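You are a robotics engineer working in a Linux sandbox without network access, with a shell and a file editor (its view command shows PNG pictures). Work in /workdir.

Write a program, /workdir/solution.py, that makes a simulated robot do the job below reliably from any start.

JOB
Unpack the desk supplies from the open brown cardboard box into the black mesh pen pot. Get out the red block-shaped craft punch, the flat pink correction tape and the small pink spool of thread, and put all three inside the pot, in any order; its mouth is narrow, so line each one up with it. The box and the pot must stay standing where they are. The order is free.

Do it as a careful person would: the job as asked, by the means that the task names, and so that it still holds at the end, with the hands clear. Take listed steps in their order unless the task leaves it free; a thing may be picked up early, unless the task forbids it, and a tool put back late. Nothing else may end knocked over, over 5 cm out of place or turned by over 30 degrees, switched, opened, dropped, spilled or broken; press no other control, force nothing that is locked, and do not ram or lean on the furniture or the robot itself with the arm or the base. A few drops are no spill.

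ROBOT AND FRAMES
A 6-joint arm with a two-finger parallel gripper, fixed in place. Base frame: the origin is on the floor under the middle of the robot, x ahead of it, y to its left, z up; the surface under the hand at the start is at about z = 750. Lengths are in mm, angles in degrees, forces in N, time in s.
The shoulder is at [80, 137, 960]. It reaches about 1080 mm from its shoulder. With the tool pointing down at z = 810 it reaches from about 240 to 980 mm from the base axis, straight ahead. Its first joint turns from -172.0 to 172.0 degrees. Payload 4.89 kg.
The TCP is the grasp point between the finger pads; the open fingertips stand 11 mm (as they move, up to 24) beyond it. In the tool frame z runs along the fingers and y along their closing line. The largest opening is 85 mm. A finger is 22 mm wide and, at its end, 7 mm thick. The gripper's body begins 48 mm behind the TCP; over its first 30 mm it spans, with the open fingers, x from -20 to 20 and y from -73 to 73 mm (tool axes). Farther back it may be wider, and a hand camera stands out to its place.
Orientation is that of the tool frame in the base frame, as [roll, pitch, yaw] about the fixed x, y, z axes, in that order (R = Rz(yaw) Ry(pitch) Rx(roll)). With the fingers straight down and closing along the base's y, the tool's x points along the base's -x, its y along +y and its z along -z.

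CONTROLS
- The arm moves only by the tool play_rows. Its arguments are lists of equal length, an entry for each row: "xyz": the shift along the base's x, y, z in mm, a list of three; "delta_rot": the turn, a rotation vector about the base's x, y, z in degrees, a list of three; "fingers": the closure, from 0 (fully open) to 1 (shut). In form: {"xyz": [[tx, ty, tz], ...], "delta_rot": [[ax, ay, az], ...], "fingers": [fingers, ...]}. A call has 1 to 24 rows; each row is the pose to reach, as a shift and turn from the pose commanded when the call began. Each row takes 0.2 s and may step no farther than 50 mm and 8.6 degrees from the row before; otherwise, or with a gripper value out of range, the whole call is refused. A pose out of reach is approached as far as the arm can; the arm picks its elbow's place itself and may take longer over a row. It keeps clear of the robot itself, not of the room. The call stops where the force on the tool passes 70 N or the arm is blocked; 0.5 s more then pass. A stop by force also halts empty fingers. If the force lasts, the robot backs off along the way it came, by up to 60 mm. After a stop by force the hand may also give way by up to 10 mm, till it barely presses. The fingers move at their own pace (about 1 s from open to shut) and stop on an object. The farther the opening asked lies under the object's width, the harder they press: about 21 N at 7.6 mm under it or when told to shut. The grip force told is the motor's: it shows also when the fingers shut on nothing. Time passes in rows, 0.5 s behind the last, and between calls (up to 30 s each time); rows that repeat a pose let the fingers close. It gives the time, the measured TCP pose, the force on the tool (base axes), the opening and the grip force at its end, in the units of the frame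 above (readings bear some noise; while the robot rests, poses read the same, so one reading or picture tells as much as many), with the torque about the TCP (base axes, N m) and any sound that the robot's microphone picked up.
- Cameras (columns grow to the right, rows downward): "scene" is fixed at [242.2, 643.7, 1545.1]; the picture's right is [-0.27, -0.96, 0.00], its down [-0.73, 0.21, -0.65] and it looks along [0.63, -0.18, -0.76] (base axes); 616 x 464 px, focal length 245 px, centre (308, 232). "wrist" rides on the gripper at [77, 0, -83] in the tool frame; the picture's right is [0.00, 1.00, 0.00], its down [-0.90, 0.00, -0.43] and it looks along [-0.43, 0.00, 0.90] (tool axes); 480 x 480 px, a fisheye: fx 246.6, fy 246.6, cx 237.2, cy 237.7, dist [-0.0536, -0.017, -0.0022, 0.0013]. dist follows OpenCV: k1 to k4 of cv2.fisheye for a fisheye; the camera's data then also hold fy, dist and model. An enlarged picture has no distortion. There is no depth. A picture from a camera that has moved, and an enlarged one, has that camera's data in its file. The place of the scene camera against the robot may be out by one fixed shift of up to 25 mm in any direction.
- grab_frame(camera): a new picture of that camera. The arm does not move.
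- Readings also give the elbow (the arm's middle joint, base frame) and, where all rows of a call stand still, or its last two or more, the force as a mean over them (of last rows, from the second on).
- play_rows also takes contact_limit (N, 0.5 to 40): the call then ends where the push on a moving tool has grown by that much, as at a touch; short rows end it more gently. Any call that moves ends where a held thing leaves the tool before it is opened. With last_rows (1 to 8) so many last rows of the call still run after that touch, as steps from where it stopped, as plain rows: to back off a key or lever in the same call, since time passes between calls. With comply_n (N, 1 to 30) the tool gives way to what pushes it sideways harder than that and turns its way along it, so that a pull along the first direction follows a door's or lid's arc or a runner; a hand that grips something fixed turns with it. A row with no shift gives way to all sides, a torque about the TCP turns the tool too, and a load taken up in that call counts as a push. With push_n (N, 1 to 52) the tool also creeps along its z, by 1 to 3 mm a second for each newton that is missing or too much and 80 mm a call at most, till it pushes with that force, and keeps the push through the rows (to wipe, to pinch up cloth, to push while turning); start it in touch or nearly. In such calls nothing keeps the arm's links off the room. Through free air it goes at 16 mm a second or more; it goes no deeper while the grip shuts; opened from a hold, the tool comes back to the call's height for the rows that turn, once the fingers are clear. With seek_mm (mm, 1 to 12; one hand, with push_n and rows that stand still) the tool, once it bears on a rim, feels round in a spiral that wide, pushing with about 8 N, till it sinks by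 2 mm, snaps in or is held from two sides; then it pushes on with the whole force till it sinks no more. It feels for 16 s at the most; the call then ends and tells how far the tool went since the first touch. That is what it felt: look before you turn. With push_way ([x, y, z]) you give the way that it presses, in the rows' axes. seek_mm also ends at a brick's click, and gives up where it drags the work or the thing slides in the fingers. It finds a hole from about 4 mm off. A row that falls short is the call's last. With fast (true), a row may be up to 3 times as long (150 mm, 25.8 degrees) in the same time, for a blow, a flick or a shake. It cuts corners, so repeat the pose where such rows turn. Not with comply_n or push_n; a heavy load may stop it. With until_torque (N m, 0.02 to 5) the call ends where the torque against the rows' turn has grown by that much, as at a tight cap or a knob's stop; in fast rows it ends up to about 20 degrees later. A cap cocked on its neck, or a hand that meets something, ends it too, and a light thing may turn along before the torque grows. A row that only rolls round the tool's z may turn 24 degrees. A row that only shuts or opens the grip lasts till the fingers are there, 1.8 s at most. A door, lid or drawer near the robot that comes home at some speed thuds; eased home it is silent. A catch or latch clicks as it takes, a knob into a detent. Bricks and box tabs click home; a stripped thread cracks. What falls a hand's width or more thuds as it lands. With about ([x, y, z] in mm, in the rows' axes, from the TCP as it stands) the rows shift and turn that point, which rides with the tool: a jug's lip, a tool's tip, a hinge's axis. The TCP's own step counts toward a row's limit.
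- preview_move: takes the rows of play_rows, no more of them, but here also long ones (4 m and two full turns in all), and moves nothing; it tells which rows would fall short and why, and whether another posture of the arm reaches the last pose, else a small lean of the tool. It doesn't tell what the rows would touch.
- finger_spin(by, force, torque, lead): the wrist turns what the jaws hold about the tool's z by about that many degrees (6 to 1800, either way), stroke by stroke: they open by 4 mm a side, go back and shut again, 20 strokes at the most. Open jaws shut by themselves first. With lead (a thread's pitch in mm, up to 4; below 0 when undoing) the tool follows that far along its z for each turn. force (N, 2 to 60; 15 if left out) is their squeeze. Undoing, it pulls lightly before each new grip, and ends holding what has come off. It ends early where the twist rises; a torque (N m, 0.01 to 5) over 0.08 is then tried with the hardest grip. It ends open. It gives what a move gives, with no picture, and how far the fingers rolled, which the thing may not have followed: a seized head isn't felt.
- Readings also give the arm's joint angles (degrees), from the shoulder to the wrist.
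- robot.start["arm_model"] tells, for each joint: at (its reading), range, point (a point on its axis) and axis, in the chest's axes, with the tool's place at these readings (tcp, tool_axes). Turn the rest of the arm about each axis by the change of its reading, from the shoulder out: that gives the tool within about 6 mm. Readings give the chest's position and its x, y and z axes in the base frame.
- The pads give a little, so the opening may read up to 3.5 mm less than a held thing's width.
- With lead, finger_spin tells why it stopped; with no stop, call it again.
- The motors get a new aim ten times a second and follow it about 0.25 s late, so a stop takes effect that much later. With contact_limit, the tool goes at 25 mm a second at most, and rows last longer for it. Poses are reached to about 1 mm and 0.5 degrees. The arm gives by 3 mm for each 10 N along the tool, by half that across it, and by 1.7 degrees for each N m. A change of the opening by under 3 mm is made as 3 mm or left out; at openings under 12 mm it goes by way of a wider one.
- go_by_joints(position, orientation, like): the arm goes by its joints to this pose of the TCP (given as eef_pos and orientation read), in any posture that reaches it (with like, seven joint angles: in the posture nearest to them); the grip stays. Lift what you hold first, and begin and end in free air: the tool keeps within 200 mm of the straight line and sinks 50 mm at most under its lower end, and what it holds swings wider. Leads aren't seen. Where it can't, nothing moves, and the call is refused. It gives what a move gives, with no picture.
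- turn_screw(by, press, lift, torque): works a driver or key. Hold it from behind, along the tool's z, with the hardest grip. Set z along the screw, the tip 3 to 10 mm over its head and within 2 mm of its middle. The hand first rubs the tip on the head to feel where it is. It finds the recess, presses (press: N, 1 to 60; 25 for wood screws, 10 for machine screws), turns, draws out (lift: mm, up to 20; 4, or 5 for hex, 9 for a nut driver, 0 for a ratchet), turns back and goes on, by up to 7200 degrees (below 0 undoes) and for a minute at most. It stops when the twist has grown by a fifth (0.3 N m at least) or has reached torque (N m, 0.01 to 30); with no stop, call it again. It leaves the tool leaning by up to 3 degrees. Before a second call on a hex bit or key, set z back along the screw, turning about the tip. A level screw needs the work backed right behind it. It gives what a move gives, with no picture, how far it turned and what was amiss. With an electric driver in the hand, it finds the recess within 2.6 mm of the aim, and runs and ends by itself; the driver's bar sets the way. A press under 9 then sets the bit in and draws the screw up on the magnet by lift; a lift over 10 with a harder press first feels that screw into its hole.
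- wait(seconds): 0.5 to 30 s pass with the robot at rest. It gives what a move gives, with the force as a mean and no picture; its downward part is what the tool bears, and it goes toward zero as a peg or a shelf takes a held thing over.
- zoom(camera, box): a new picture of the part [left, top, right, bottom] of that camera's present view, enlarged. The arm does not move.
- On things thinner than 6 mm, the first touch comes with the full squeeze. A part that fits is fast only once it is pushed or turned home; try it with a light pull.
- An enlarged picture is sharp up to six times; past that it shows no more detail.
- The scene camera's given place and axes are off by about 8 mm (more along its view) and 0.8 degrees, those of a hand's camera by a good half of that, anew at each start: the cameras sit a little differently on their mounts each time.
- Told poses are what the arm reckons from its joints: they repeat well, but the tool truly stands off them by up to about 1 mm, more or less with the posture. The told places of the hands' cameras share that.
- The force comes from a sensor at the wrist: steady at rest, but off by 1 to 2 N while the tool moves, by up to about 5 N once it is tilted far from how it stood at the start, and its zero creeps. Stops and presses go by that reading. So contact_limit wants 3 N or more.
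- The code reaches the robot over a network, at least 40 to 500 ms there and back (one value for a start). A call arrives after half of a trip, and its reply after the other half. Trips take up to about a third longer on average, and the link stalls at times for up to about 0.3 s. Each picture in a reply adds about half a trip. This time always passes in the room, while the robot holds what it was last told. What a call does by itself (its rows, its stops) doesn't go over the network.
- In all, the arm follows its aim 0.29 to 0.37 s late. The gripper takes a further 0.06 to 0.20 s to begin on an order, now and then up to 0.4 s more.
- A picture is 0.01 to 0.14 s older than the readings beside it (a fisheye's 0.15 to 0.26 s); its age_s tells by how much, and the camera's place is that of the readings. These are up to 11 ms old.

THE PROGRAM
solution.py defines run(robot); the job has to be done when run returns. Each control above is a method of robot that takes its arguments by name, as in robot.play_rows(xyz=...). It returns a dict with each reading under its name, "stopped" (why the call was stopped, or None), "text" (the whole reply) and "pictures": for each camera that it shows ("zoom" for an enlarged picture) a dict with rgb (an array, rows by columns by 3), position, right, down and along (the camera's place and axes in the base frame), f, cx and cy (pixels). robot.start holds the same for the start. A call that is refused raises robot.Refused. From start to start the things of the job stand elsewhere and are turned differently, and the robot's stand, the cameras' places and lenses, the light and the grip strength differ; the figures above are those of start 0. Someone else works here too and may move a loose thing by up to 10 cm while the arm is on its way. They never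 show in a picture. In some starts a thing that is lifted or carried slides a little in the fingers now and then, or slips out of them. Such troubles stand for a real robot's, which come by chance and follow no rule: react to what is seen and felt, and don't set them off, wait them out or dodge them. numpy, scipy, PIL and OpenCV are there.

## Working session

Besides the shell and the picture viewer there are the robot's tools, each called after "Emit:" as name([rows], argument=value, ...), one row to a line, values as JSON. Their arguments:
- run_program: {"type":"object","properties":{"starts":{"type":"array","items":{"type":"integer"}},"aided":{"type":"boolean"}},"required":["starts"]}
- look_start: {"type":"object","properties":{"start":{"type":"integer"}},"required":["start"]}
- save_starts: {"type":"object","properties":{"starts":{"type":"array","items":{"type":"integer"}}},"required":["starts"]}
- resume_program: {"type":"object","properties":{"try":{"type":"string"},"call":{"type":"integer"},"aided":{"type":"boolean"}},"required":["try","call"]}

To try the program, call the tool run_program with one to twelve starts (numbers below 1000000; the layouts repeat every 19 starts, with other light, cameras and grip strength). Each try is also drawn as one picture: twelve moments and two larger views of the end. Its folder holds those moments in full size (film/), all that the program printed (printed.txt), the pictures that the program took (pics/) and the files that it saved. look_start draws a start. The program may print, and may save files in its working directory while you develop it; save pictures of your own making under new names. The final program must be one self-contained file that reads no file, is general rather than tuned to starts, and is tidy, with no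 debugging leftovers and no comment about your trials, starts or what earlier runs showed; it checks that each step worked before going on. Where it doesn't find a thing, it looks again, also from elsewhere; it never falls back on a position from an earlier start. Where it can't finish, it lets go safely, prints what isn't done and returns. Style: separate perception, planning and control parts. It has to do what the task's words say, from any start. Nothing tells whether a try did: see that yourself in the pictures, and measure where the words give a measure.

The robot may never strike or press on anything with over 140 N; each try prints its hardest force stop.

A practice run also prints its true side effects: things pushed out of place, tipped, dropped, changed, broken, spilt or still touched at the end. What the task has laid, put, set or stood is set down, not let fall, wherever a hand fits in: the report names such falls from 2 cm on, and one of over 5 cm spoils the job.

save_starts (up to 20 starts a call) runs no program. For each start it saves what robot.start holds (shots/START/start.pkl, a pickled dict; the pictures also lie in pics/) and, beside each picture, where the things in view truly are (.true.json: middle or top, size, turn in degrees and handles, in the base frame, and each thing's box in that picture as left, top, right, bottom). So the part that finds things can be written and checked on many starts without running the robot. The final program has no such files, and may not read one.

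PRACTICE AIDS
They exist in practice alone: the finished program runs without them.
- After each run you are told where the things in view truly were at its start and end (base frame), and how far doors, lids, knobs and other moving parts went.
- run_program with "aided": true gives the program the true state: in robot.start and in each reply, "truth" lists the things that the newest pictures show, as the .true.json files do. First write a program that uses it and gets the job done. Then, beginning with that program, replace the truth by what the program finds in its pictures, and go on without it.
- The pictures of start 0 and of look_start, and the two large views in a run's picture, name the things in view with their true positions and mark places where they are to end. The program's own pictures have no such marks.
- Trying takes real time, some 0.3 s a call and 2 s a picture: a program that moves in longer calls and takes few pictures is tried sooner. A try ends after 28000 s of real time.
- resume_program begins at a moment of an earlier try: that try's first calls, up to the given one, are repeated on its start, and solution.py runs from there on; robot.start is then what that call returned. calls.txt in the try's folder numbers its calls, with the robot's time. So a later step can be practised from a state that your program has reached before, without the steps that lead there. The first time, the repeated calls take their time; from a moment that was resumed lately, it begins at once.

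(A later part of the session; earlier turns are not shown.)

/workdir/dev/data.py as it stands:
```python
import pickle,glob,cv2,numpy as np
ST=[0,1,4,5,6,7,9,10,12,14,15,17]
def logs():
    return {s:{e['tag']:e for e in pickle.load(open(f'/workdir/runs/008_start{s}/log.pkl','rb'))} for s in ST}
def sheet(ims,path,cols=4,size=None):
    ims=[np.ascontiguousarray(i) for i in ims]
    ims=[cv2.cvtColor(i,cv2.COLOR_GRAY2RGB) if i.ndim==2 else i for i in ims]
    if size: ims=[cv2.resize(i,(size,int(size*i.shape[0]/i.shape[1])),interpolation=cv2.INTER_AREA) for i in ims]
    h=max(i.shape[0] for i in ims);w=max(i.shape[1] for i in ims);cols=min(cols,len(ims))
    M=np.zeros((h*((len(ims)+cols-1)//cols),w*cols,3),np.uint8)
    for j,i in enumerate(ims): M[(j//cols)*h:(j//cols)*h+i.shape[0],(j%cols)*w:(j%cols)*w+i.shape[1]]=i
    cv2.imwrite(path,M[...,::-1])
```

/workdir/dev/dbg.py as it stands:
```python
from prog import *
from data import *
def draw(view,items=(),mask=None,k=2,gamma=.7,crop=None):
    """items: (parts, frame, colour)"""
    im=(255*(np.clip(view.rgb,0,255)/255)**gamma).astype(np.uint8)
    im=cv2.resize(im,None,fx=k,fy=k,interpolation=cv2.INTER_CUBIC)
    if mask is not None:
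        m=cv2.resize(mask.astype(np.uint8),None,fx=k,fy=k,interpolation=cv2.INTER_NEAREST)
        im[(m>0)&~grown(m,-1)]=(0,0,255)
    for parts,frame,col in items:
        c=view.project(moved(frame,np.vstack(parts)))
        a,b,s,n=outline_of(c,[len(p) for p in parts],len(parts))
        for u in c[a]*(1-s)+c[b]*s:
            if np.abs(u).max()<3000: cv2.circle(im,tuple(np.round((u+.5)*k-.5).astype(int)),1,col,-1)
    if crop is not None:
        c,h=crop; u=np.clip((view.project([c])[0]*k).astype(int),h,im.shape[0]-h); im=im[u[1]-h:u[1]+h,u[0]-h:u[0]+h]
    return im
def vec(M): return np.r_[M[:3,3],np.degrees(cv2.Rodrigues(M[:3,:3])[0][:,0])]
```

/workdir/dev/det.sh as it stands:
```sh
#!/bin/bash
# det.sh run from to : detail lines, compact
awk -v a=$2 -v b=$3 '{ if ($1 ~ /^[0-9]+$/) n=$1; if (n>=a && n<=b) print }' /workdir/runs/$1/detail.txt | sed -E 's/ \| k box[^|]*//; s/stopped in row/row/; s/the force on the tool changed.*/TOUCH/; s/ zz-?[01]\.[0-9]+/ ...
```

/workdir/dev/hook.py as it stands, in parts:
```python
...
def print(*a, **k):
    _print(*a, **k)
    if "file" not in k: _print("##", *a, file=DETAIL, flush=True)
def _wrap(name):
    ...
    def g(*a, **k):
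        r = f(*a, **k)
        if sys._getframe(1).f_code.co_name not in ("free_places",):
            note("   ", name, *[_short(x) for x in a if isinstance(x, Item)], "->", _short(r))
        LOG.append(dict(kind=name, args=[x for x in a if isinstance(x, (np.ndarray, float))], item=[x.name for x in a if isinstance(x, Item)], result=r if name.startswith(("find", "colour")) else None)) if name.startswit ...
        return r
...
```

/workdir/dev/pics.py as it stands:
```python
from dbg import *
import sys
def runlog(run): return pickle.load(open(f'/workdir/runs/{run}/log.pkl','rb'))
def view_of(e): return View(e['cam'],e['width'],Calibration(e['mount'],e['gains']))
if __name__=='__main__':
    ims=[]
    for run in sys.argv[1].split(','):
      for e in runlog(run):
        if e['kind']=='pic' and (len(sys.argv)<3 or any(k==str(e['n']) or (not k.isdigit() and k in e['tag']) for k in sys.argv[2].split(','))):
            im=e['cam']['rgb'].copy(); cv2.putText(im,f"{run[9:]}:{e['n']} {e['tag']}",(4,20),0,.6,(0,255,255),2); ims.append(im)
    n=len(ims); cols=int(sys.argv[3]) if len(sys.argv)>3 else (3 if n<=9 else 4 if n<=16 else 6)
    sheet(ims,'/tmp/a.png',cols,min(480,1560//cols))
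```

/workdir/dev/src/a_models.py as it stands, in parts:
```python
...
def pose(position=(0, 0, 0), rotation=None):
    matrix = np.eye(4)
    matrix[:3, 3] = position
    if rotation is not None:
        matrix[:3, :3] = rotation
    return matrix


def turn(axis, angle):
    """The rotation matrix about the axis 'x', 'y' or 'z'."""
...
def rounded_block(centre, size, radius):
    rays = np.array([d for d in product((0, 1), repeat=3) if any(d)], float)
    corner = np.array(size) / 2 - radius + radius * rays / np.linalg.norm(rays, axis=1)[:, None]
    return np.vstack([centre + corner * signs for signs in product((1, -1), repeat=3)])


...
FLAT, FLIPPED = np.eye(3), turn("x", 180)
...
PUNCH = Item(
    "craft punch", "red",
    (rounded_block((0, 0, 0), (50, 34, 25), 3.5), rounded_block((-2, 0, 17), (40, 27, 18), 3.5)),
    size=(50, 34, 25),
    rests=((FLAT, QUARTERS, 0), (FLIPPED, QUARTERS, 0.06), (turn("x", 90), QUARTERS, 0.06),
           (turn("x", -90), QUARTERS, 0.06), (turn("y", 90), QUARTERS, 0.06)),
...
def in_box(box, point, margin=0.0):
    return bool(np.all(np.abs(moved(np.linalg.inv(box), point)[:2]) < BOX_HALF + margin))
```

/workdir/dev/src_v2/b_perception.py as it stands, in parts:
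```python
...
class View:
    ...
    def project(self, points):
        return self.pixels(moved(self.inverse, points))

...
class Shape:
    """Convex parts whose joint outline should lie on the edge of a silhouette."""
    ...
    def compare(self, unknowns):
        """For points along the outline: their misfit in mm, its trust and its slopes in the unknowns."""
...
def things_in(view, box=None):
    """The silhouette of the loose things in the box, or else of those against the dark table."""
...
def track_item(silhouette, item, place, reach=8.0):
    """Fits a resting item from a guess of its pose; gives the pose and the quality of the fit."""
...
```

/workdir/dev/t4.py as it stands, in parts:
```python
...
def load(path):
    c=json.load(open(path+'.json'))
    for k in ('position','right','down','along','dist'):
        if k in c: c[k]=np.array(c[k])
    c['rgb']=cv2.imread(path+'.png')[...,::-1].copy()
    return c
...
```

```bash
cd /workdir/dev && head -16 ../runs/016_start2/printed.txt; grep -n "find_item punch\|plan_drag\|##" ../runs/016_start2/detail.txt | cut -c1-170 | sed -n 1,24p; echo; ./det.sh 016_start2 60 78 210
```

```text
craft punch
   0 [0, 1, 765] y-90 t0 box[640.0, 200.0] taken h181 t10 w33.9
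drop 1 -1 775 315.0 45
   0 [42, -123, 778] y37 t89 box[640.0, 199.0] setback the fingers touched something over it
   1 [42, -123, 778] y36 t89 box[640.0, 199.0] setback the fingers touched something over it
   2 [42, -123, 778] y36 t90 box[641.0, 199.0] setback the fingers touched something over it
   3 [42, -123, 778] y36 t90 box[641.0, 199.0] setback it does not lie as it did
   4 [42, -123, 778] y36 t90 box[641.0, 199.0] setback it does not lie as it did
   5 [42, -123, 778] y36 t90 box[641.0, 199.0] setback the fingers touched something over it
   6 [42, -123, 778] y36 t90 box[641.0, 199.0] setback the fingers touched something over it
   7 [42, -123, 778] y36 t90 box[641.0, 199.0] setback the fingers touched something over it
   8 [42, -123, 778] y36 t90 box[641.0, 199.0] setback the fingers touched something over it
   9 [42, -123, 778] y36 t90 box[641.0, 199.0] setback the fingers touched something over it
STUCK
  pack from [43, -123, 778] y36 t90 box[641.0, 199.0]
The craft punch: the fingers touched something over it.
15:## craft punch
18:    find_item punch -> (<[639.4, 199.9, 765.5] h-1 xz0.00 zz1.00>, 0.73)
22:    find_item punch -> (<[640.3, 200.0, 765.5] h-180 xz0.00 zz1.00>, 0.76)
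23:##    0 [0, 1, 765] y-90 t0 box[640.0, 200.0]
30:    find_item punch -> (<[640.6, 200.6, 765.5] h1 xz0.00 zz1.00>, 0.73)
36:## taken h181 t10 w33.9
37:## drop 1 -1 775 315.0 45
44:    find_item punch -> (<[679.2, 72.6, 765.5] h-54 xz0.00 zz1.00>, 0.56)
48:    find_item punch -> (<[680.3, 73.5, 765.5] h-54 xz0.00 zz1.00>, 0.57)
49:##    0 [42, -123, 778] y37 t89 box[640.0, 199.0]
102:    plan_drag punch -> (S[675.3, 79.1, 816.6] h312 t39, [26.0, 59.6, 0.0])
106:## setback the fingers touched something over it
110:    find_item punch -> (<[679.2, 72.5, 765.5] h-53 xz0.00 zz1.00>, 0.56)
114:    find_item punch -> (<[680.4, 73.6, 765.5] h-54 xz0.00 zz1.00>, 0.57)
115:##    1 [42, -123, 778] y36 t89 box[640.0, 199.0]
168:    plan_drag punch -> (S[673.4, 84.0, 814.5] h304 t51, [26.2, 59.5, 0.0])
173:## setback the fingers touched something over it
177:    find_item punch -> (<[679.0, 72.7, 765.5] h-53 xz0.00 zz1.00>, 0.56)
181:    find_item punch -> (<[680.2, 73.9, 765.5] h-54 xz0.00 zz1.00>, 0.57)
182:##    2 [42, -123, 778] y36 t90 box[641.0, 199.0]
235:    plan_drag punch -> (S[672.5, 80.4, 815.7] h320 t45, [26.3, 59.5, 0.0])
241:## setback the fingers touched something over it
246:    find_item punch -> (<[679.0, 73.4, 765.5] h-54 xz0.00 zz1.00>, 0.53)
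250:    find_item punch -> (<[680.0, 74.2, 765.5] h-54 xz0.00 zz1.00>, 0.57)

60 PIC sight<locate_in_box f1088 punch [681, 75, 778] y36 t90 |  tape [639, 109, 760] y-93 t0 | spool [641, 284, 774] y-90 t0 | n pot [661, -82, 799] y42 t0
    find_item punch -> (<[680.2, 73.9, 765.5] h-54 xz0.00>, 0.57)
##    2 [42, -123, 778] y36 t90 box[641.0, 199.0]
    plan_grasp punch -> None
    plan_grasp punch -> None
    plan_grasp punch -> None
    plan_grasp punch -> None
    plan_grasp punch -> None
    plan_grasp punch -> None
    plan_grasp punch -> G[S[734.2, 28.6, 788.5] h306 t-20 w34 c3.6]
    plan_grasp punch -> None
    plan_grasp punch -> None
    plan_grasp punch -> None
    plan_grasp punch -> None
    plan_grasp punch -> None
    plan_grasp punch -> None
    plan_grasp punch -> None
    plan_grasp punch -> None
    plan_grasp punch -> None
    plan_grasp punch -> None
    plan_grasp punch -> None
    plan_grasp punch -> None
    plan_grasp punch -> None
    plan_grasp punch -> None
    plan_grasp punch -> None
    plan_grasp punch -> None
    plan_grasp punch -> None
    plan_grasp punch -> None
    plan_grasp punch -> None
    plan_grasp punch -> None
    plan_grasp punch -> None
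    plan_grasp punch -> None
    plan_grasp punch -> None
    plan_grasp punch -> None
    plan_grasp punch -> None
    plan_grasp punch -> None
    plan_grasp punch -> None
    plan_grasp punch -> None
    plan_grasp punch -> None
    plan_grasp punch -> None
    plan_grasp punch -> None
    plan_grasp punch -> None
    plan_grasp punch -> None
    plan_grasp punch -> None
    plan_grasp punch -> None
    plan_grasp punch -> None
    plan_grasp punch -> None
    plan_grasp punch -> None
    plan_grasp punch -> None
    plan_grasp punch -> None
    plan_grasp punch -> None
    plan_grasp punch -> None
    plan_grasp punch -> None
    plan_grasp punch -> None
    plan_grasp punch -> None
    plan_drag punch -> (S[672.5, 80.4, 815.7] h320 t45, [26.3, 59.5, 0.0])
61 t144.5 drag/set_opening [673.7, 198.6, 979.3] w0.0 F[-0.7, -0.3, -0.9]  
63 t150.2 travel/move [672.4, 80.2, 935.4] w0.0 F[-0.7, 2.1, 0.5]  
64 t154.9 approach/feel [672.6, 80.1, 845.3] w0.0 F[-0.5, 1.8, 0.7]  
65 t155.7 approach/feel [672.6, 80.1, 845.4] w0.0 F[-0.3, 1.9, 0.7]  
66 t158.3 drag/feel [672.4, 79.8, 827.3] w0.0 F[-0.6, 1.9, 1.3] row 10: TOUCH
## setback the fingers touched something over it
68 t163.0 get_clear/set_opening [672.1, 79.9, 936.0] w85.3 F[-0.2, 1.8, -0.2]  
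70 t168.7 travel/move [673.7, 198.6, 979.5] w85.3 F[-0.4, -0.4, -0.5]  
71 PIC survey<locate_in_box f247 punch [681, 75, 778] y36 t90 |  tape [639, 109, 760] y-94 t0 | spool [641, 284, 774] y-90 t0 | n pot [661, -82, 799] y42 t0
    find_item punch -> (<[679.0, 73.4, 765.5] h-54 xz0.00>, 0.53)
    find_item  tape -> (<[636.7, 108.3, 760.0] h-72 xz0.00>, 0.53)
    find_item spool -> (<[640.1, 284.6, 774.5] h72 xz-1.00>, 0.75)
72 PIC sight<locate_in_box f1091 punch [681, 75, 778] y36 t90 |  tape [639, 109, 760] y-94 t0 | spool [641, 284, 774] y-90 t0 | n pot [661, -82, 799] y42 t0
    find_item punch -> (<[680.0, 74.2, 765.5] h-54 xz0.00>, 0.57)
##    3 [42, -123, 778] y36 t90 box[641.0, 199.0]
    plan_grasp punch -> None
    plan_shift punch -> (S[639.3, 211.4, 787.7] h276 t25, 12.00)
    plan_shift punch -> (S[639.3, 211.4, 787.7] h276 t25, 12.00)
73 t173.7 take/set_opening [673.8, 198.6, 979.5] w48.1 F[-0.3, -0.5, -0.8]  
75 t182.9 approach/feel [672.1, 84.3, 837.6] w48.1 F[-0.4, 1.0, 0.5]  
76 t183.9 approach/feel [672.0, 84.3, 837.5] w48.1 F[-0.1, 1.1, 0.5]  
77 PIC sight<take f638 punch [681, 75, 778] y36 t90 |  tape [639, 109, 760] y-94 t0 | spool [641, 284, 774] y-90 t0 | n pot [661, -82, 799] y42 t0
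    find_item punch -> (<[672.4, 74.6, 770.0] h-144 xz0.00>, 0.43)
    plan_shift punch -> None
    plan_shift punch -> (S[654.7, 208.8, 780.4] h306 t39, 12.00)
## setback it does not lie as it did
```

```bash
cd /workdir/dev && grep -n "PIC sight" ../runs/016_start2/detail.txt | cut -c1-150 | sed -n '1,8p;30,38p'; grep -n "PIC sight" ../runs/016_start11/detail.txt | cut -c1-150 | sed -n '1,30p'
```

```text
21:22 PIC sight<locate_in_box f1168 punch [640, 200, 765] y-90 t0 |  tape [640, 110, 760] y-90 t0 | spool [640, 285, 774] y-90 t0 | n pot [661, -82, 7
29:27 PIC sight<take f642 punch [640, 200, 765] y-90 t0 |  tape [640, 110, 760] y-90 t0 | spool [640, 285, 774] y-90 t0 | n pot [661, -82, 799] y42 t0
47:41 PIC sight<locate_in_box f1084 punch [681, 75, 778] y37 t89 |  tape [639, 109, 760] y-93 t0 | spool [641, 284, 774] y-90 t0 | n pot [661, -82, 79
113:50 PIC sight<locate_in_box f1074 punch [681, 75, 778] y36 t89 |  tape [639, 109, 760] y-93 t0 | spool [641, 284, 774] y-90 t0 | n pot [661, -82, 7
180:60 PIC sight<locate_in_box f1088 punch [681, 75, 778] y36 t90 |  tape [639, 109, 760] y-93 t0 | spool [641, 284, 774] y-90 t0 | n pot [661, -82, 7
249:72 PIC sight<locate_in_box f1091 punch [681, 75, 778] y36 t90 |  tape [639, 109, 760] y-94 t0 | spool [641, 284, 774] y-90 t0 | n pot [661, -82, 7
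258:77 PIC sight<take f638 punch [681, 75, 778] y36 t90 |  tape [639, 109, 760] y-94 t0 | spool [641, 284, 774] y-90 t0 | n pot [661, -82, 799] y42 t0
269:82 PIC sight<locate_in_box f1077 punch [681, 75, 778] y36 t90 |  tape [639, 109, 760] y-94 t0 | spool [641, 284, 774] y-90 t0 | n pot [661, -82, 7
1560:284 PIC sight<locate_in_box f1090 punch [682, 75, 778] y36 t90 |  tape [639, 109, 760] y-94 t0 | spool [641, 284, 774] y-90 t0 | n pot [661, -82,
1629:296 PIC sight<locate_in_box f1090 punch [682, 75, 778] y36 t90 |  tape [639, 109, 760] y-94 t0 | spool [641, 284, 774] y-90 t0 | n pot [661, -82,
1695:305 PIC sight<locate_in_box f1084 punch [682, 75, 778] y36 t90 |  tape [639, 109, 760] y-94 t0 | spool [641, 284, 774] y-90 t0 | n pot [661, -82,
1761:315 PIC sight<locate_in_box f1090 punch [682, 75, 778] y36 t90 |  tape [639, 109, 760] y-94 t0 | spool [641, 284, 774] y-90 t0 | n pot [661, -82,
1826:324 PIC sight<locate_in_box f1084 punch [683, 75, 778] y36 t90 |  tape [639, 109, 760] y-94 t0 | spool [641, 284, 774] y-90 t0 | n pot [661, -82,
1834:329 PIC sight<take f631 punch [683, 75, 778] y36 t90 |  tape [639, 109, 760] y-94 t0 | spool [641, 284, 774] y-90 t0 | n pot [661, -82, 799] y42 
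1853:343 PIC sight<locate_in_box f1107 punch [646, 169, 778] y9 t90 |  tape [620, 132, 760] y-87 t0 | spool [641, 284, 774] y-90 t0 | n pot [661, -82,
1859:347 PIC sight<take f636 punch [646, 169, 778] y9 t90 |  tape [620, 132, 760] y-87 t0 | spool [641, 284, 774] y-90 t0 | n pot [661, -82, 799] y42 
1884:367 PIC sight<locate_in_box f1104 punch [661, -75, 779] y3 t90 |  tape [620, 132, 760] y-87 t0 | spool [641, 284, 774] y-90 t0 | n pot [661, -83,
21:22 PIC sight<locate_in_box f1181 punch [640, 200, 765] y-90 t0 |  tape [640, 110, 760] y-90 t0 | spool [640, 285, 774] y-90 t0 | n pot [676, -315, 
29:27 PIC sight<take f662 punch [640, 200, 765] y-90 t0 |  tape [640, 110, 760] y-90 t0 | spool [640, 285, 774] y-90 t0 | n pot [676, -315, 799] y16 t
42:35 PIC sight<locate_in_box f952 punch [579, 273, 765] y-86 t0 |  tape [640, 110, 760] y-90 t0 | spool [640, 285, 774] y-90 t0 | n pot [676, -315, 7
50:41 PIC sight<take f620 punch [579, 273, 765] y-86 t0 |  tape [640, 110, 760] y-90 t0 | spool [640, 285, 774] y-90 t0 | n pot [676, -315, 799] y16 t
68:55 PIC sight<locate_in_box f871 punch [578, 78, 780] y135 t48 |  tape [640, 110, 760] y-90 t0 | spool [640, 285, 774] y-90 t0 | n pot [676, -315, 7
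142:65 PIC sight<locate_in_box f818 punch [578, 78, 780] y135 t47 |  tape [640, 110, 760] y-90 t0 | spool [640, 285, 774] y-90 t0 | n pot [676, -315, 
216:75 PIC sight<locate_in_box f834 punch [578, 78, 780] y135 t47 |  tape [640, 110, 760] y-90 t0 | spool [640, 285, 774] y-90 t0 | n pot [676, -315, 
289:84 PIC sight<locate_in_box f841 punch [578, 78, 780] y135 t47 |  tape [640, 110, 760] y-90 t0 | spool [640, 285, 774] y-90 t0 | n pot [676, -315, 
363:93 PIC sight<locate_in_box f829 punch [578, 78, 780] y135 t46 |  tape [640, 110, 760] y-90 t0 | spool [640, 285, 774] y-90 t0 | n pot [676, -315, 
437:103 PIC sight<locate_in_box f834 punch [578, 78, 780] y135 t46 |  tape [640, 110, 760] y-90 t0 | spool [640, 285, 774] y-90 t0 | n pot [676, -315,
511:113 PIC sight<locate_in_box f836 punch [578, 78, 779] y134 t44 |  tape [640, 110, 760] y-90 t0 | spool [640, 285, 774] y-90 t0 | n pot [676, -315,
585:123 PIC sight<locate_in_box f827 punch [578, 78, 779] y134 t43 |  tape [640, 110, 760] y-90 t0 | spool [640, 284, 774] y-90 t0 | n pot [676, -315,
658:149 PIC sight<locate_in_box f945 punch [594, 87, 765] y142 t0 |  tape [641, 111, 760] y-90 t0 | spool [640, 285, 774] y-90 t0 | n pot [676, -315, 
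666:154 PIC sight<take f650 punch [594, 87, 765] y142 t0 |  tape [641, 111, 760] y-90 t0 | spool [640, 285, 774] y-90 t0 | n pot [676, -315, 799] y16 
684:167 PIC sight<locate_in_box f1041 punch [695, 69, 778] y-132 t90 |  tape [641, 110, 760] y-90 t0 | spool [640, 284, 774] y-90 t0 | n pot [676, -31
692:170 PIC sight<locate_in_box f1037 punch [695, 69, 778] y-132 t90 |  tape [641, 110, 760] y-90 t0 | spool [640, 284, 774] y-90 t0 | n pot [676, -31
752:232 PIC sight<locate_in_box f1050 punch [689, 67, 778] y-135 t90 |  tape [641, 110, 760] y-90 t0 | spool [640, 284, 774] y-90 t0 | n pot [676, -31
806:288 PIC sight<locate_in_box f1124 punch [703, 82, 783] y-132 t90 |  tape [641, 111, 760] y-90 t0 | spool [640, 284, 774] y-90 t0 | n pot [676, -31
877:300 PIC sight<locate_in_box f1119 punch [703, 82, 783] y-132 t90 |  tape [641, 111, 760] y-90 t0 | spool [640, 284, 774] y-90 t0 | n pot [676, -31
946:312 PIC sight<locate_in_box f1061 punch [704, 82, 783] y-131 t90 |  tape [641, 111, 760] y-90 t0 | spool [640, 284, 774] y-90 t0 | n pot [676, -31
1014:323 PIC sight<locate_in_box f1130 punch [704, 82, 783] y-130 t90 |  tape [641, 111, 760] y-90 t0 | spool [640, 284, 774] y-90 t0 | n pot [676, -3
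1082:335 PIC sight<locate_in_box f1128 punch [704, 83, 783] y-129 t90 |  tape [641, 111, 760] y-90 t0 | spool [640, 284, 774] y-90 t0 | n pot [676, -3
1151:393 PIC sight<locate_in_box f1122 punch [707, 91, 770] y156 t90 |  tape [641, 111, 760] y-90 t0 | spool [640, 284, 774] y-90 t0 | n pot [676, -31
1216:449 PIC sight<locate_in_box f1226 punch [691, 153, 770] y143 t90 |  tape [641, 111, 760] y-90 t0 | spool [640, 285, 774] y-90 t0 | n pot [676, -3
1223:455 PIC sight<take f640 punch [691, 153, 770] y143 t90 |  tape [641, 111, 760] y-90 t0 | spool [640, 285, 774] y-90 t0 | n pot [676, -315, 799] y
1233:461 PIC sight<locate_in_box f1212 punch [691, 153, 770] y143 t90 |  tape [641, 111, 760] y-90 t0 | spool [640, 285, 774] y-90 t0 | n pot [676, -3
1240:467 PIC sight<take f617 punch [691, 153, 770] y143 t90 |  tape [641, 111, 760] y-90 t0 | spool [640, 285, 774] y-90 t0 | n pot [676, -315, 799] y
1259:484 PIC sight<locate_in_box f1198 punch [687, 144, 770] y162 t90 |  tape [641, 111, 760] y-90 t0 | spool [640, 285, 774] y-90 t0 | n pot [676, -3
1266:490 PIC sight<take f651 punch [687, 144, 770] y162 t90 |  tape [641, 111, 760] y-90 t0 | spool [640, 285, 774] y-90 t0 | n pot [676, -315, 799] y
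1276:496 PIC sight<locate_in_box f1195 punch [687, 144, 770] y162 t90 |  tape [641, 111, 760] y-90 t0 | spool [640, 285, 774] y-90 t0 | n pot [676, -3
```

```bash
cd /workdir/dev && python3 - <<'EOF'
from pics import *
ims=[]
for run,ns in (('016_start2',(41,77,343,347,367)),('016_start11',(55,167,288,393,449,455,484))):
    for e in runlog(run):
        if e['kind']=='pic' and e['n'] in ns:
            im=e['cam']['rgb'].copy(); cv2.putText(im,f"{run[9:]}:{e['n']}",(4,20),0,.6,(0,255,255),2); ims.append(im)
sheet(ims,'/tmp/a.png',4,390)
EOF
sed -i 's/if sys._getframe(1).f_code.co_name not in ("free_places",):/if sys._getframe(1).f_code.co_name not in ("free_places", "crampedness"):/' hook.py
./det.sh 016_start11 165 520 150 | grep -v "plan_grasp\|travel/move\|tape ->\|spool ->\|survey<\|set_opening\|rake/\|wait" | cut -c1-130 | head -120
```

```text
    find_item punch -> (<[695.8, 67.9, 778.0] h134 xz-1.00>, 0.60)
167 PIC sight<locate_in_box f1041 punch [695, 69, 778] y-132 t90 |  tape [641, 110, 760] y-90 t0 | spool [640, 284, 774] y-90 t0 |
    find_item punch -> (<[696.4, 68.6, 778.0] h133 xz-1.00>, 0.67)
## [55, -131, 778] y-132 t90 box[640.0, 199.0]
    find_item punch -> (<[695.5, 67.7, 778.0] h133 xz-1.00>, 0.59)
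170 PIC sight<locate_in_box f1037 punch [695, 69, 778] y-132 t90 |  tape [641, 110, 760] y-90 t0 | spool [640, 284, 774] y-90 t0 |
    find_item punch -> (<[696.6, 68.5, 778.0] h133 xz-1.00>, 0.68)
    plan_drag punch -> (S[689.7, 78.8, 828.8] h304 t32, [2.1, 65.0, 0.0])
173 t445.0 approach/feel [689.4, 78.6, 859.5] w0.0 F[0.4, -0.9, 0.2]  
174 t448.1 drag/feel [689.6, 78.5, 838.4] w0.0 F[0.9, -1.0, 0.1]  
    find_item punch -> (<[689.7, 65.6, 778.0] h132 xz-1.00>, 0.55)
232 PIC sight<locate_in_box f1050 punch [689, 67, 778] y-135 t90 |  tape [641, 110, 760] y-90 t0 | spool [640, 284, 774] y-90 t0 |
    find_item punch -> (<[690.2, 67.0, 778.0] h130 xz-1.00>, 0.66)
    plan_drag punch -> (S[679.9, 78.5, 828.1] h312 t39, [25.8, 36.9, 0.0])
235 t555.2 approach/feel [680.5, 79.0, 858.3] w0.0 F[0.8, -1.1, 0.5]  
236 t558.4 drag/feel [680.6, 78.9, 837.8] w0.0 F[0.9, -1.2, 0.1]  
    find_item punch -> (<[708.9, 77.0, 765.5] h2 xz0.00>, 0.49)
288 PIC sight<locate_in_box f1124 punch [703, 82, 783] y-132 t90 |  tape [641, 111, 760] y-90 t0 | spool [640, 284, 774] y-90 t0 |
    find_item punch -> (<[708.5, 78.5, 765.5] h-3 xz0.00>, 0.45)
    plan_drag punch -> (S[700.8, 85.0, 815.7] h320 t45, [-13.7, 63.5, 0.0])
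292 t656.3 approach/feel [700.7, 84.1, 845.8] w0.0 F[1.0, -0.8, -0.2]  
293 t657.4 approach/feel [700.7, 84.1, 845.9] w0.0 F[1.1, -0.8, -0.2]  
294 t659.5 drag/feel [700.7, 84.3, 837.3] w0.0 F[1.3, -0.5, 0.6] row 6: TOUCH
## The craft punch: the fingers touched something over it.
    find_item punch -> (<[707.6, 77.1, 765.5] h-175 xz0.00>, 0.52)
300 PIC sight<locate_in_box f1119 punch [703, 82, 783] y-132 t90 |  tape [641, 111, 760] y-90 t0 | spool [640, 284, 774] y-90 t0 |
    find_item punch -> (<[708.0, 78.7, 765.5] h-1 xz0.00>, 0.44)
    plan_drag punch -> (S[695.9, 92.2, 815.7] h312 t45, [1.3, 65.0, 0.0])
304 t690.1 approach/feel [695.8, 92.4, 845.5] w0.0 F[0.7, -1.2, 0.3]  
305 t691.3 approach/feel [695.9, 92.4, 845.6] w0.0 F[0.7, -1.4, 0.4]  
306 t693.3 drag/feel [695.9, 92.5, 837.0] w0.0 F[0.3, -0.5, 0.8] row 6: TOUCH
## The craft punch: the fingers touched something over it.
    find_item punch -> (<[705.0, 80.3, 779.0] h-173 xz0.00>, 0.48)
312 PIC sight<locate_in_box f1061 punch [704, 82, 783] y-131 t90 |  tape [641, 111, 760] y-90 t0 | spool [640, 284, 774] y-90 t0 |
    find_item punch -> (<[708.2, 79.0, 765.5] h0 xz0.00>, 0.44)
    plan_drag punch -> (S[698.8, 87.0, 817.3] h320 t32, [-0.1, 65.0, 0.0])
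316 t723.3 approach/feel [698.8, 87.9, 847.8] w0.0 F[1.0, -1.3, 0.5]  
317 t725.5 drag/feel [698.8, 88.1, 838.5] w0.0 F[0.4, -0.5, 1.3] row 7: TOUCH
## The craft punch: the fingers touched something over it.
    find_item punch -> (<[708.8, 77.7, 765.5] h8 xz0.00>, 0.52)
323 PIC sight<locate_in_box f1130 punch [704, 82, 783] y-130 t90 |  tape [641, 111, 760] y-90 t0 | spool [640, 284, 774] y-90 t0 |
    find_item punch -> (<[707.0, 79.9, 765.5] h-178 xz0.00>, 0.44)
    plan_drag punch -> (S[694.4, 90.6, 814.5] h320 t51, [-2.1, 65.0, 0.0])
327 t756.5 approach/feel [694.3, 90.7, 844.5] w0.0 F[0.9, -1.5, -0.1]  
328 t757.6 approach/feel [694.3, 90.7, 844.6] w0.0 F[0.8, -1.4, 0.0]  
329 t759.7 drag/feel [694.5, 91.0, 835.5] w0.0 F[1.0, -1.5, -0.1] row 6: TOUCH
## The craft punch: the fingers touched something over it.
    find_item punch -> (<[707.2, 78.3, 765.5] h9 xz0.00>, 0.46)
335 PIC sight<locate_in_box f1128 punch [704, 83, 783] y-129 t90 |  tape [641, 111, 760] y-90 t0 | spool [640, 284, 774] y-90 t0 |
    find_item punch -> (<[707.2, 79.4, 765.5] h9 xz0.00>, 0.45)
    plan_drag punch -> (S[692.3, 92.0, 816.6] h320 t39, [-10.4, 64.2, 0.0])
339 t789.4 approach/feel [692.4, 92.4, 846.5] w0.0 F[1.1, -1.5, 0.1]  
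340 t792.5 drag/feel [692.4, 92.6, 825.6] w0.0 F[1.1, -1.4, 0.1]  
    find_item punch -> (<[707.9, 88.7, 770.0] h-117 xz0.00>, 0.49)
393 PIC sight<locate_in_box f1122 punch [707, 91, 770] y156 t90 |  tape [641, 111, 760] y-90 t0 | spool [640, 284, 774] y-90 t0 | 
    find_item punch -> (<[707.6, 90.2, 770.0] h-120 xz0.00>, 0.57)
    plan_drag punch -> (S[699.1, 95.5, 811.2] h328 t45, [-16.8, 62.8, 0.0])
397 t893.7 approach/feel [698.7, 95.7, 841.1] w0.0 F[1.4, -1.3, -0.4]  
398 t894.8 approach/feel [698.7, 95.7, 841.1] w0.0 F[1.3, -1.3, -0.5]  
399 t898.0 drag/feel [698.7, 95.7, 820.0] w0.0 F[0.9, -0.9, 0.2]  
    find_item punch -> (<[689.4, 154.1, 765.5] h61 xz0.00>, 0.55)
449 PIC sight<locate_in_box f1226 punch [691, 153, 770] y143 t90 |  tape [641, 111, 760] y-90 t0 | spool [640, 285, 774] y-90 t0 |
    find_item punch -> (<[692.1, 153.6, 770.0] h-120 xz0.00>, 0.60)
453 t992.0 approach/feel [686.7, 157.0, 839.6] w64.4 F[0.7, -0.9, -0.1]  
454 t993.3 approach/feel [686.6, 157.0, 839.8] w64.4 F[0.2, -1.0, 0.1]  
455 PIC sight<take f640 punch [691, 153, 770] y143 t90 |  tape [641, 111, 760] y-90 t0 | spool [640, 285, 774] y-90 t0 | n pot [67
    find_item punch -> (<[682.7, 158.5, 765.5] h61 xz0.00>, 0.59)
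## The craft punch: it does not lie as it did.
    find_item punch -> (<[689.2, 153.6, 765.5] h-117 xz0.00>, 0.58)
461 PIC sight<locate_in_box f1212 punch [691, 153, 770] y143 t90 |  tape [641, 111, 760] y-90 t0 | spool [640, 285, 774] y-90 t0 |
    find_item punch -> (<[691.9, 153.4, 770.0] h-120 xz0.00>, 0.60)
465 t1021.0 approach/feel [684.1, 159.0, 837.6] w64.4 F[0.9, -0.9, 0.3]  
466 t1022.5 approach/feel [684.0, 159.0, 837.6] w64.4 F[1.1, -1.1, 0.6]  
467 PIC sight<take f617 punch [691, 153, 770] y143 t90 |  tape [641, 111, 760] y-90 t0 | spool [640, 285, 774] y-90 t0 | n pot [67
    find_item punch -> (<[688.5, 153.5, 770.0] h-119 xz0.00>, 0.58)
468 t1025.0 take/feel [681.2, 157.4, 831.4] w64.4 F[1.3, -0.9, 0.2]  
469 t1029.7 take/feel [681.0, 157.5, 787.3] w64.4 F[0.7, -0.9, 0.2]  
470 PIC take<pack f402 punch [691, 153, 770] y143 t90 |  tape [641, 111, 760] y-90 t0 | spool [640, 285, 774] y-90 t0 | n pot [676
472 t1034.5 rise/move [681.0, 157.3, 882.8] w20.7 F[1.2, -0.8, -0.7] row 6: the held thing left the tool; the commande 
## The craft punch: row 6: the held thing left the tool; the commanded pose is now the measured one.
475 t1042.8 set_down/feel [680.3, 158.0, 838.9] w0.0 F[0.7, -0.8, 0.0]  
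476 t1045.2 set_down/feel [680.8, 157.9, 812.1] w0.0 F[0.8, -0.6, 0.7] row 8: TOUCH
477 t1046.6 set_down/feel [680.7, 157.9, 812.0] w0.0 F[0.9, -0.5, 0.0] row 3: TOUCH
    find_item punch -> (<[687.4, 143.7, 770.0] h-116 xz0.00>, 0.57)
484 PIC sight<locate_in_box f1198 punch [687, 144, 770] y162 t90 |  tape [641, 111, 760] y-90 t0 | spool [640, 285, 774] y-90 t0 |
    find_item punch -> (<[688.0, 144.6, 770.0] h-117 xz0.00>, 0.60)
488 t1076.3 approach/feel [686.2, 145.3, 842.0] w64.0 F[0.0, -0.5, 0.7]  
489 t1077.4 approach/feel [686.2, 145.3, 842.1] w64.0 F[-0.1, -0.4, 0.5]  
490 PIC sight<take f651 punch [687, 144, 770] y162 t90 |  tape [641, 111, 760] y-90 t0 | spool [640, 285, 774] y-90 t0 | n pot [67
    find_item punch -> (<[676.0, 149.4, 770.0] h54 xz0.00>, 0.36)
## The craft punch: it does not lie as it did.
    find_item punch -> (<[686.9, 143.5, 770.0] h-116 xz0.00>, 0.58)
496 PIC sight<locate_in_box f1195 punch [687, 144, 770] y162 t90 |  tape [641, 111, 760] y-90 t0 | spool [640, 285, 774] y-90 t0 |
    find_item punch -> (<[687.7, 144.6, 770.0] h-117 xz0.00>, 0.60)
499 t1100.8 approach/feel [685.7, 145.7, 842.4] w64.0 F[0.2, -0.5, 0.3]  
500 t1101.9 approach/feel [685.6, 145.7, 842.4] w64.0 F[0.1, -0.4, 0.3]  
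501 PIC sight<take f613 punch [687, 144, 770] y162 t90 |  tape [641, 111, 760] y-90 t0 | spool [640, 285, 774] y-90 t0 | n pot [67
    find_item punch -> (<[688.4, 143.6, 770.0] h64 xz0.00>, 0.66)
502 t1104.4 take/feel [686.8, 144.2, 835.2] w64.0 F[-0.1, -0.1, -0.2]  
503 t1109.1 take/feel [686.9, 144.3, 791.8] w64.0 F[0.2, -0.7, 0.0]  
504 PIC take<pack f412 punch [687, 144, 770] y162 t90 |  tape [641, 111, 760] y-90 t0 | spool [640, 285, 774] y-90 t0 | n pot [676
508 PIC line_up<insert f403 punch [677, -252, 921] y88 t68 |  tape [641, 111, 760] y-90 t0 | spool [640, 285, 774] y-90 t0 | n pot
    find_held punch -> (<[2.5, 0.7, 20.0] h90 xz-0.01>, 0.87)
    find_pot -> ([676.6, -315.0], 0.74)
    plan_insertion punch -> I[S[676.6, -313.7, 863.7] h270 t0 e892 i864]
510 t1125.0 insert/feel [676.6, -313.6, 892.4] w50.4 F[-0.6, 0.0, -0.4]  
511 t1127.6 insert/feel [676.7, -313.8, 878.0] w50.4 F[-0.4, 0.2, 1.4] row 9: TOUCH
514 PIC line_up<insert f397 punch [677, -252, 920] y89 t68 |  tape [641, 111, 760] y-90 t0 | spool [640, 285, 774] y-90 t0 | n pot
    find_held punch -> (<[2.5, 0.7, 19.9] h90 xz-0.01>, 0.87)
    find_pot -> ([676.6, -314.8], 0.74)
    plan_insertion punch -> I[S[676.6, -313.5, 863.7] h270 t0 e892 i864]
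516 t1137.2 insert/feel [676.9, -313.2, 892.4] w50.4 F[0.1, -0.3, -0.9]  
517 t1139.6 insert/feel [677.0, -313.4, 877.6] w50.4 F[-0.3, 0.4, 0.7] row 8: TOUCH
520 PIC line_up<insert f397 punch [677, -252, 920] y90 t68 |  tape [641, 111, 760] y-90 t0 | spool [640, 285, 774] y-90 t0 | n pot
    find_held punch -> (<[2.6, 0.8, 19.9] h90 xz-0.00>, 0.87)
    find_pot -> ([676.7, -315.2], 0.73)
    plan_insertion punch -> I[S[676.7, -313.9, 863.7] h270 t0 e892 i864]
```

View /tmp/a.png

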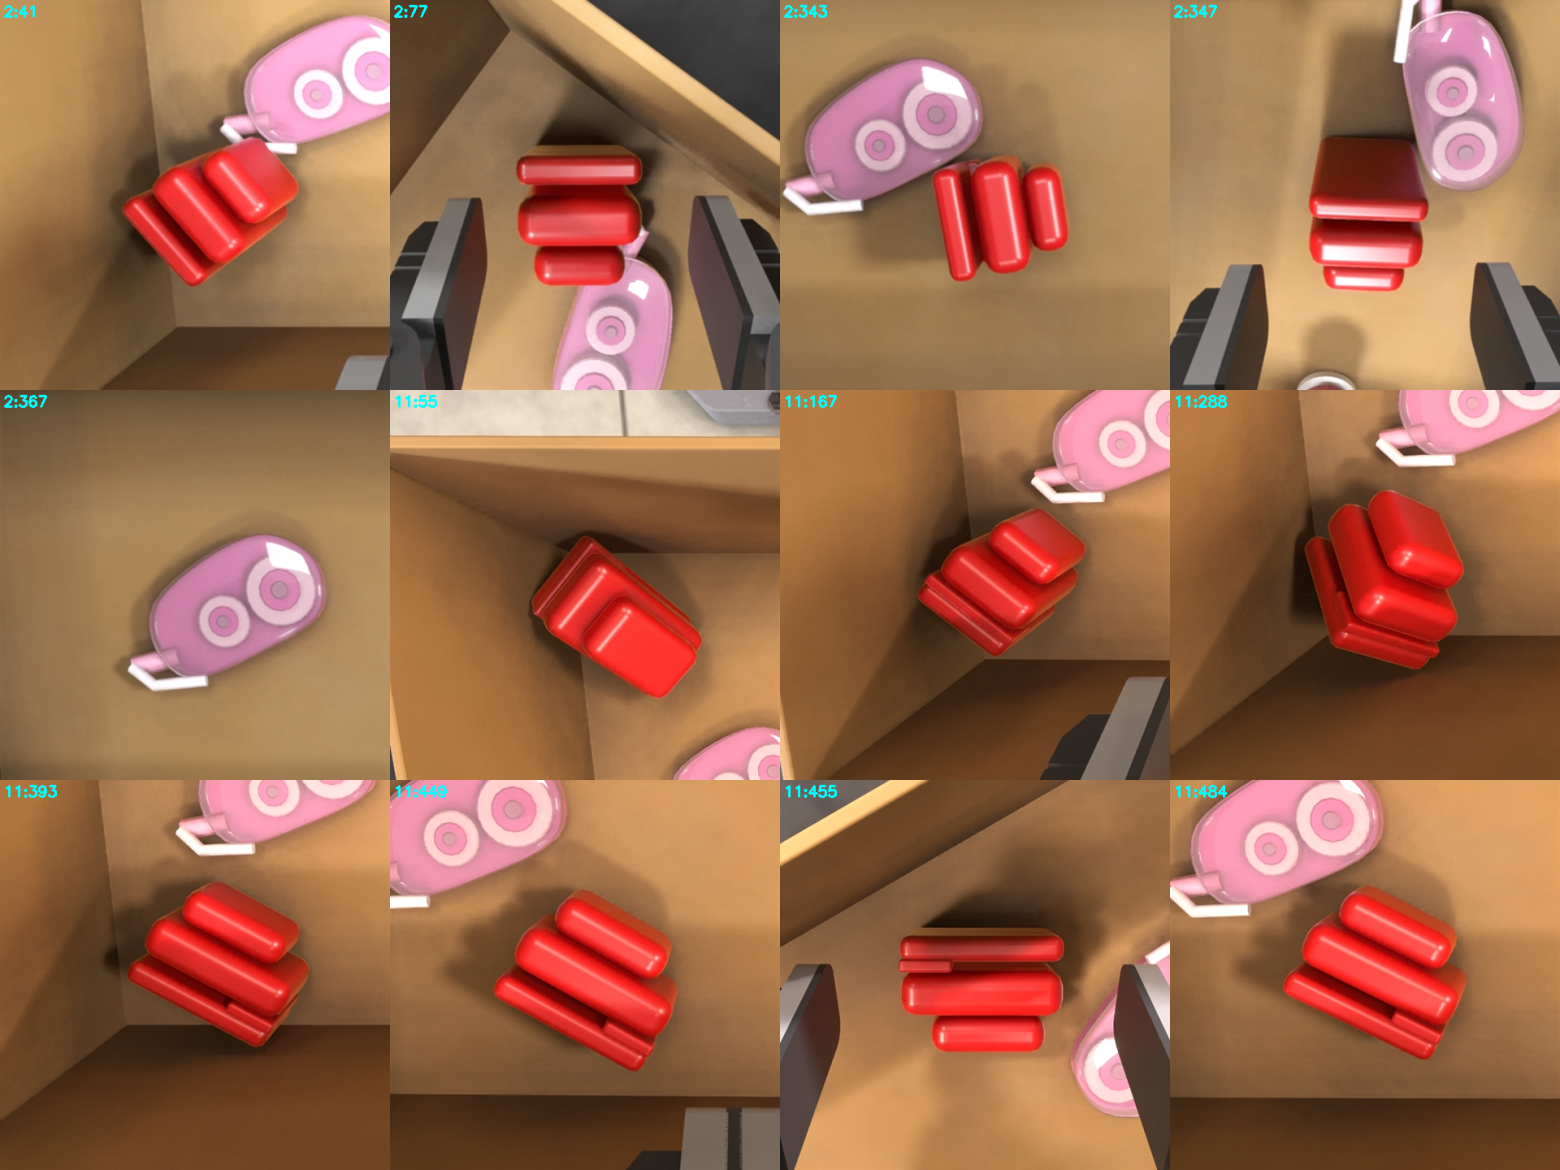

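```bash
cd /workdir/dev && cat prog.py dbg.py | head -40; nproc; cat > t_punch.py <<'EOF'
from pics import *
import sys
from multiprocessing import Pool
def collect():
    D=[]; seen=set()
    for run in ('016_start2','016_start11','011_start3','011_start13','011_start8','011_start23'):
        box=None
        for e in runlog(run):
            if e['kind']=='find_box' and e['result'] is not None: box=e['result']
            if e['kind']=='pic' and e['tag'] in('sight<locate_in_box','sight<take') and 'craft punch' in e['truth']:
                t=e['truth']['craft punch']; c=np.array(t['centre'])
                v=view_of(e)
                if not in_box(box,c) or np.linalg.norm(v.project([c])[0]-v.centre)>110: continue
                key=(run,tuple((c/4).round()),tuple((v.pose[:3,3]/15).round()))
                if key in seen: continue
                seen.add(key)
                kind={765:'flat',766:'flat',770:'side',778:'end'}.get(int(c[2]),'lean')
                D.append((run,e['n'],kind,c,t['yaw'],things_in(v,box)))
    return D
if __name__=='__main__':
    D=collect(); pickle.dump(D,open('/tmp/punch.pkl','wb'))
    for d in D: print(d[:5])
EOF
python3 t_punch.py
```

```text
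import glob
for _f in sorted(glob.glob('/workdir/dev/src/*.py')): exec(compile(open(_f).read(),_f,'exec'))
from prog import *
from data import *
def draw(view,items=(),mask=None,k=2,gamma=.7,crop=None):
    """items: (parts, frame, colour)"""
    im=(255*(np.clip(view.rgb,0,255)/255)**gamma).astype(np.uint8)
    im=cv2.resize(im,None,fx=k,fy=k,interpolation=cv2.INTER_CUBIC)
    if mask is not None:
        m=cv2.resize(mask.astype(np.uint8),None,fx=k,fy=k,interpolation=cv2.INTER_NEAREST)
        im[(m>0)&~grown(m,-1)]=(0,0,255)
    for parts,frame,col in items:
        c=view.project(moved(frame,np.vstack(parts)))
        a,b,s,n=outline_of(c,[len(p) for p in parts],len(parts))
        for u in c[a]*(1-s)+c[b]*s:
            if np.abs(u).max()<3000: cv2.circle(im,tuple(np.round((u+.5)*k-.5).astype(int)),1,col,-1)
    if crop is not None:
        c,h=crop; u=np.clip((view.project([c])[0]*k).astype(int),h,im.shape[0]-h); im=im[u[1]-h:u[1]+h,u[0]-h:u[0]+h]
    return im
def vec(M): return np.r_[M[:3,3],np.degrees(cv2.Rodrigues(M[:3,:3])[0][:,0])]
2
('016_start2', 27, 'flat', array([640., 200., 765.]), -90.0)
('016_start2', 77, 'end', array([681.,  75., 778.]), 36.0)
('016_start2', 329, 'end', array([683.,  75., 778.]), 36.0)
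('016_start2', 347, 'end', array([646., 169., 778.]), 9.0)
('016_start11', 27, 'flat', array([640., 200., 765.]), -90.0)
('016_start11', 41, 'flat', array([579., 273., 765.]), -86.0)
('016_start11', 154, 'flat', array([594.,  87., 765.]), 142.0)
('016_start11', 455, 'side', array([691., 153., 770.]), 143.0)
('016_start11', 490, 'side', array([687., 144., 770.]), 162.0)
('016_start11', 501, 'side', array([687., 144., 770.]), 162.0)
('011_start3', 27, 'flat', array([690., 150., 765.]), -90.0)
('011_start13', 27, 'flat', array([690., 200., 765.]), -90.0)
('011_start8', 28, 'flat', array([640., 250., 765.]), -90.0)
('011_start23', 27, 'flat', array([590., 200., 765.]), -90.0)
```

```bash
cd /workdir/dev && sed -i 's/-v.centre)>110/-np.array(v.valid.shape[::-1])\/2)>110/' t_punch.py && python3 t_punch.py | wc -l && cat > t_punch2.py <<'EOF'
from pics import *
from scipy.optimize import least_squares
D=[d for d in pickle.load(open('/tmp/punch.pkl','rb')) if d[2]!='lean']
def parts(p):
    L,W,hb,rb,h1,r1,bl,bw,bt,br,bx=p
    return (rounded_block((0,0,-12.5+hb/2),(L,W,hb),rb), rounded_block((0,0,12.5-h1/2),(L,W,h1),r1), rounded_block((bx,0,(bt+9)/2),(bl,bw,bt-9),br))
p=np.array([50,34,8,2.5,13.5,4,35,25,25,4,-2.])
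R={'flat':[(FLAT,765.5)],'side':[(turn('x',90),770),(turn('x',-90),770)],'end':[(turn('y',90),778),(turn('y',-90),778)]}
def item(p): return replace(PUNCH,parts=parts(p))
it=item(p); P=[]
for d in D:
    best=max((track_item(d[5],it,pose((*d[3][:2],z),turn('z',a)@r),5) for r,z in R[d[2]] for a in range(0,360,30)),key=lambda f:f[1]-0.05*max(0,np.linalg.norm(f[0][:2,3]-d[3][:2])-3))
    P.append(best[0])
def res(p,P):
    out=[]
    for d,pl in zip(D,P):
        s=Shape(d[5],parts(p),lambda x:d[5].view.inverse@pl)
        m,t,_=s.compare(np.zeros(1)); out.append(np.sum(t/(1+(m/0.8)**2))/max(t.sum(),1))
    return np.mean(out)
for rnd in range(6):
    step=1.0 if rnd<3 else .5
    for k in range(len(p)):
        for sg in (1,-1):
            while 1:
                q=p.copy(); q[k]+=sg*step
                if q[3]>q[2]/2-.2 or min(q[3],q[5],q[9])<.5 or res(q,P)<=res(p,P)+1e-4: break
                p=q
    it=item(p); F=[track_item(d[5],it,pl,2) for d,pl in zip(D,P)]; P=[f[0] for f in F]
    print(p.tolist(),round(np.mean([f[1] for f in F]),3))
for d,f in zip(D,F): print(d[:3],round(f[1],2),(f[0][:3,3]-d[3]).round(1))
sheet([draw(d[5].view,[(parts(p),pl,(0,255,0))],crop=(d[3],260)) for d,pl in zip(D,P) if d[2]!='flat'][:12],'/tmp/a.png',4,380)
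EOF
OMP_NUM_THREADS=1 python3 t_punch2.py
```

```text
34
[49.0, 34.0, 8.0, 2.5, 13.5, 5.0, 35.0, 25.0, 25.0, 4.0, -2.0] 0.828
[49.0, 34.0, 8.0, 2.5, 16.5, 5.0, 35.0, 25.0, 25.0, 4.0, -2.0] 0.837
[49.0, 34.0, 8.0, 2.5, 16.5, 5.0, 35.0, 25.0, 25.0, 4.0, -2.0] 0.837
[49.5, 33.5, 8.0, 2.5, 16.5, 4.5, 35.0, 24.5, 25.0, 4.0, -2.0] 0.863
[49.5, 33.5, 8.0, 3.0, 17.0, 4.5, 35.0, 24.5, 25.0, 4.0, -2.0] 0.866
[49.5, 33.5, 8.0, 3.0, 17.0, 4.5, 35.0, 24.5, 25.0, 4.0, -2.0] 0.866
('016_start2', 22, 'flat') 0.95 [-0.1  0.1  0.5]
('016_start2', 27, 'flat') 0.94 [0.1 0.4 0.5]
('016_start2', 41, 'end') 0.77 [-0.7 -0.1  0. ]
('016_start2', 77, 'end') 0.51 [-1.4  1.6  0. ]
('016_start2', 324, 'end') 0.77 [-1.5 -0.3  0. ]
('016_start2', 329, 'end') 0.7 [-1.4  0.2  0. ]
('016_start2', 343, 'end') 0.68 [0.  0.3 0. ]
('016_start2', 347, 'end') 0.81 [-0.8  0.1  0. ]
('016_start11', 22, 'flat') 0.98 [-0.1  0.4  0.5]
('016_start11', 27, 'flat') 0.95 [ 1.3 -0.1  0.5]
('016_start11', 35, 'flat') 0.96 [-1.   1.4  0.5]
('016_start11', 41, 'flat') 0.88 [-1.5 -0.1  0.5]
('016_start11', 149, 'flat') 0.96 [-0.2 -0.6  0.5]
('016_start11', 154, 'flat') 0.93 [-0.3  2.   0.5]
('016_start11', 167, 'end') 0.87 [ 0.7 -0.   0. ]
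('016_start11', 232, 'end') 0.85 [0.7 0.1 0. ]
('016_start11', 393, 'side') 0.88 [ 0.8 -0.2  0. ]
('016_start11', 449, 'side') 0.91 [1.1 0.4 0. ]
('016_start11', 455, 'side') 0.68 [-2.3  0.7  0. ]
('016_start11', 467, 'side') 0.85 [-2.3  0.4  0. ]
('016_start11', 484, 'side') 0.9 [1.  0.4 0. ]
('016_start11', 490, 'side') 0.65 [-2.2  0.8  0. ]
('016_start11', 501, 'side') 0.87 [0.2 0.1 0. ]
('011_start3', 22, 'flat') 0.98 [0.4 1.6 0.5]
('011_start3', 27, 'flat') 0.97 [0.5 0.9 0.5]
('011_start13', 22, 'flat') 0.94 [0.3 0.3 0.5]
('011_start13', 27, 'flat') 0.84 [ 1.6 -0.1  0.5]
('011_start8', 22, 'flat') 0.98 [0.8 0.7 0.5]
('011_start8', 28, 'flat') 0.97 [-0.5 -0.2  0.5]
('011_start23', 22, 'flat') 0.98 [1.2 1.8 0.5]
('011_start23', 27, 'flat') 0.97 [1.3 0.8 0.5]
```

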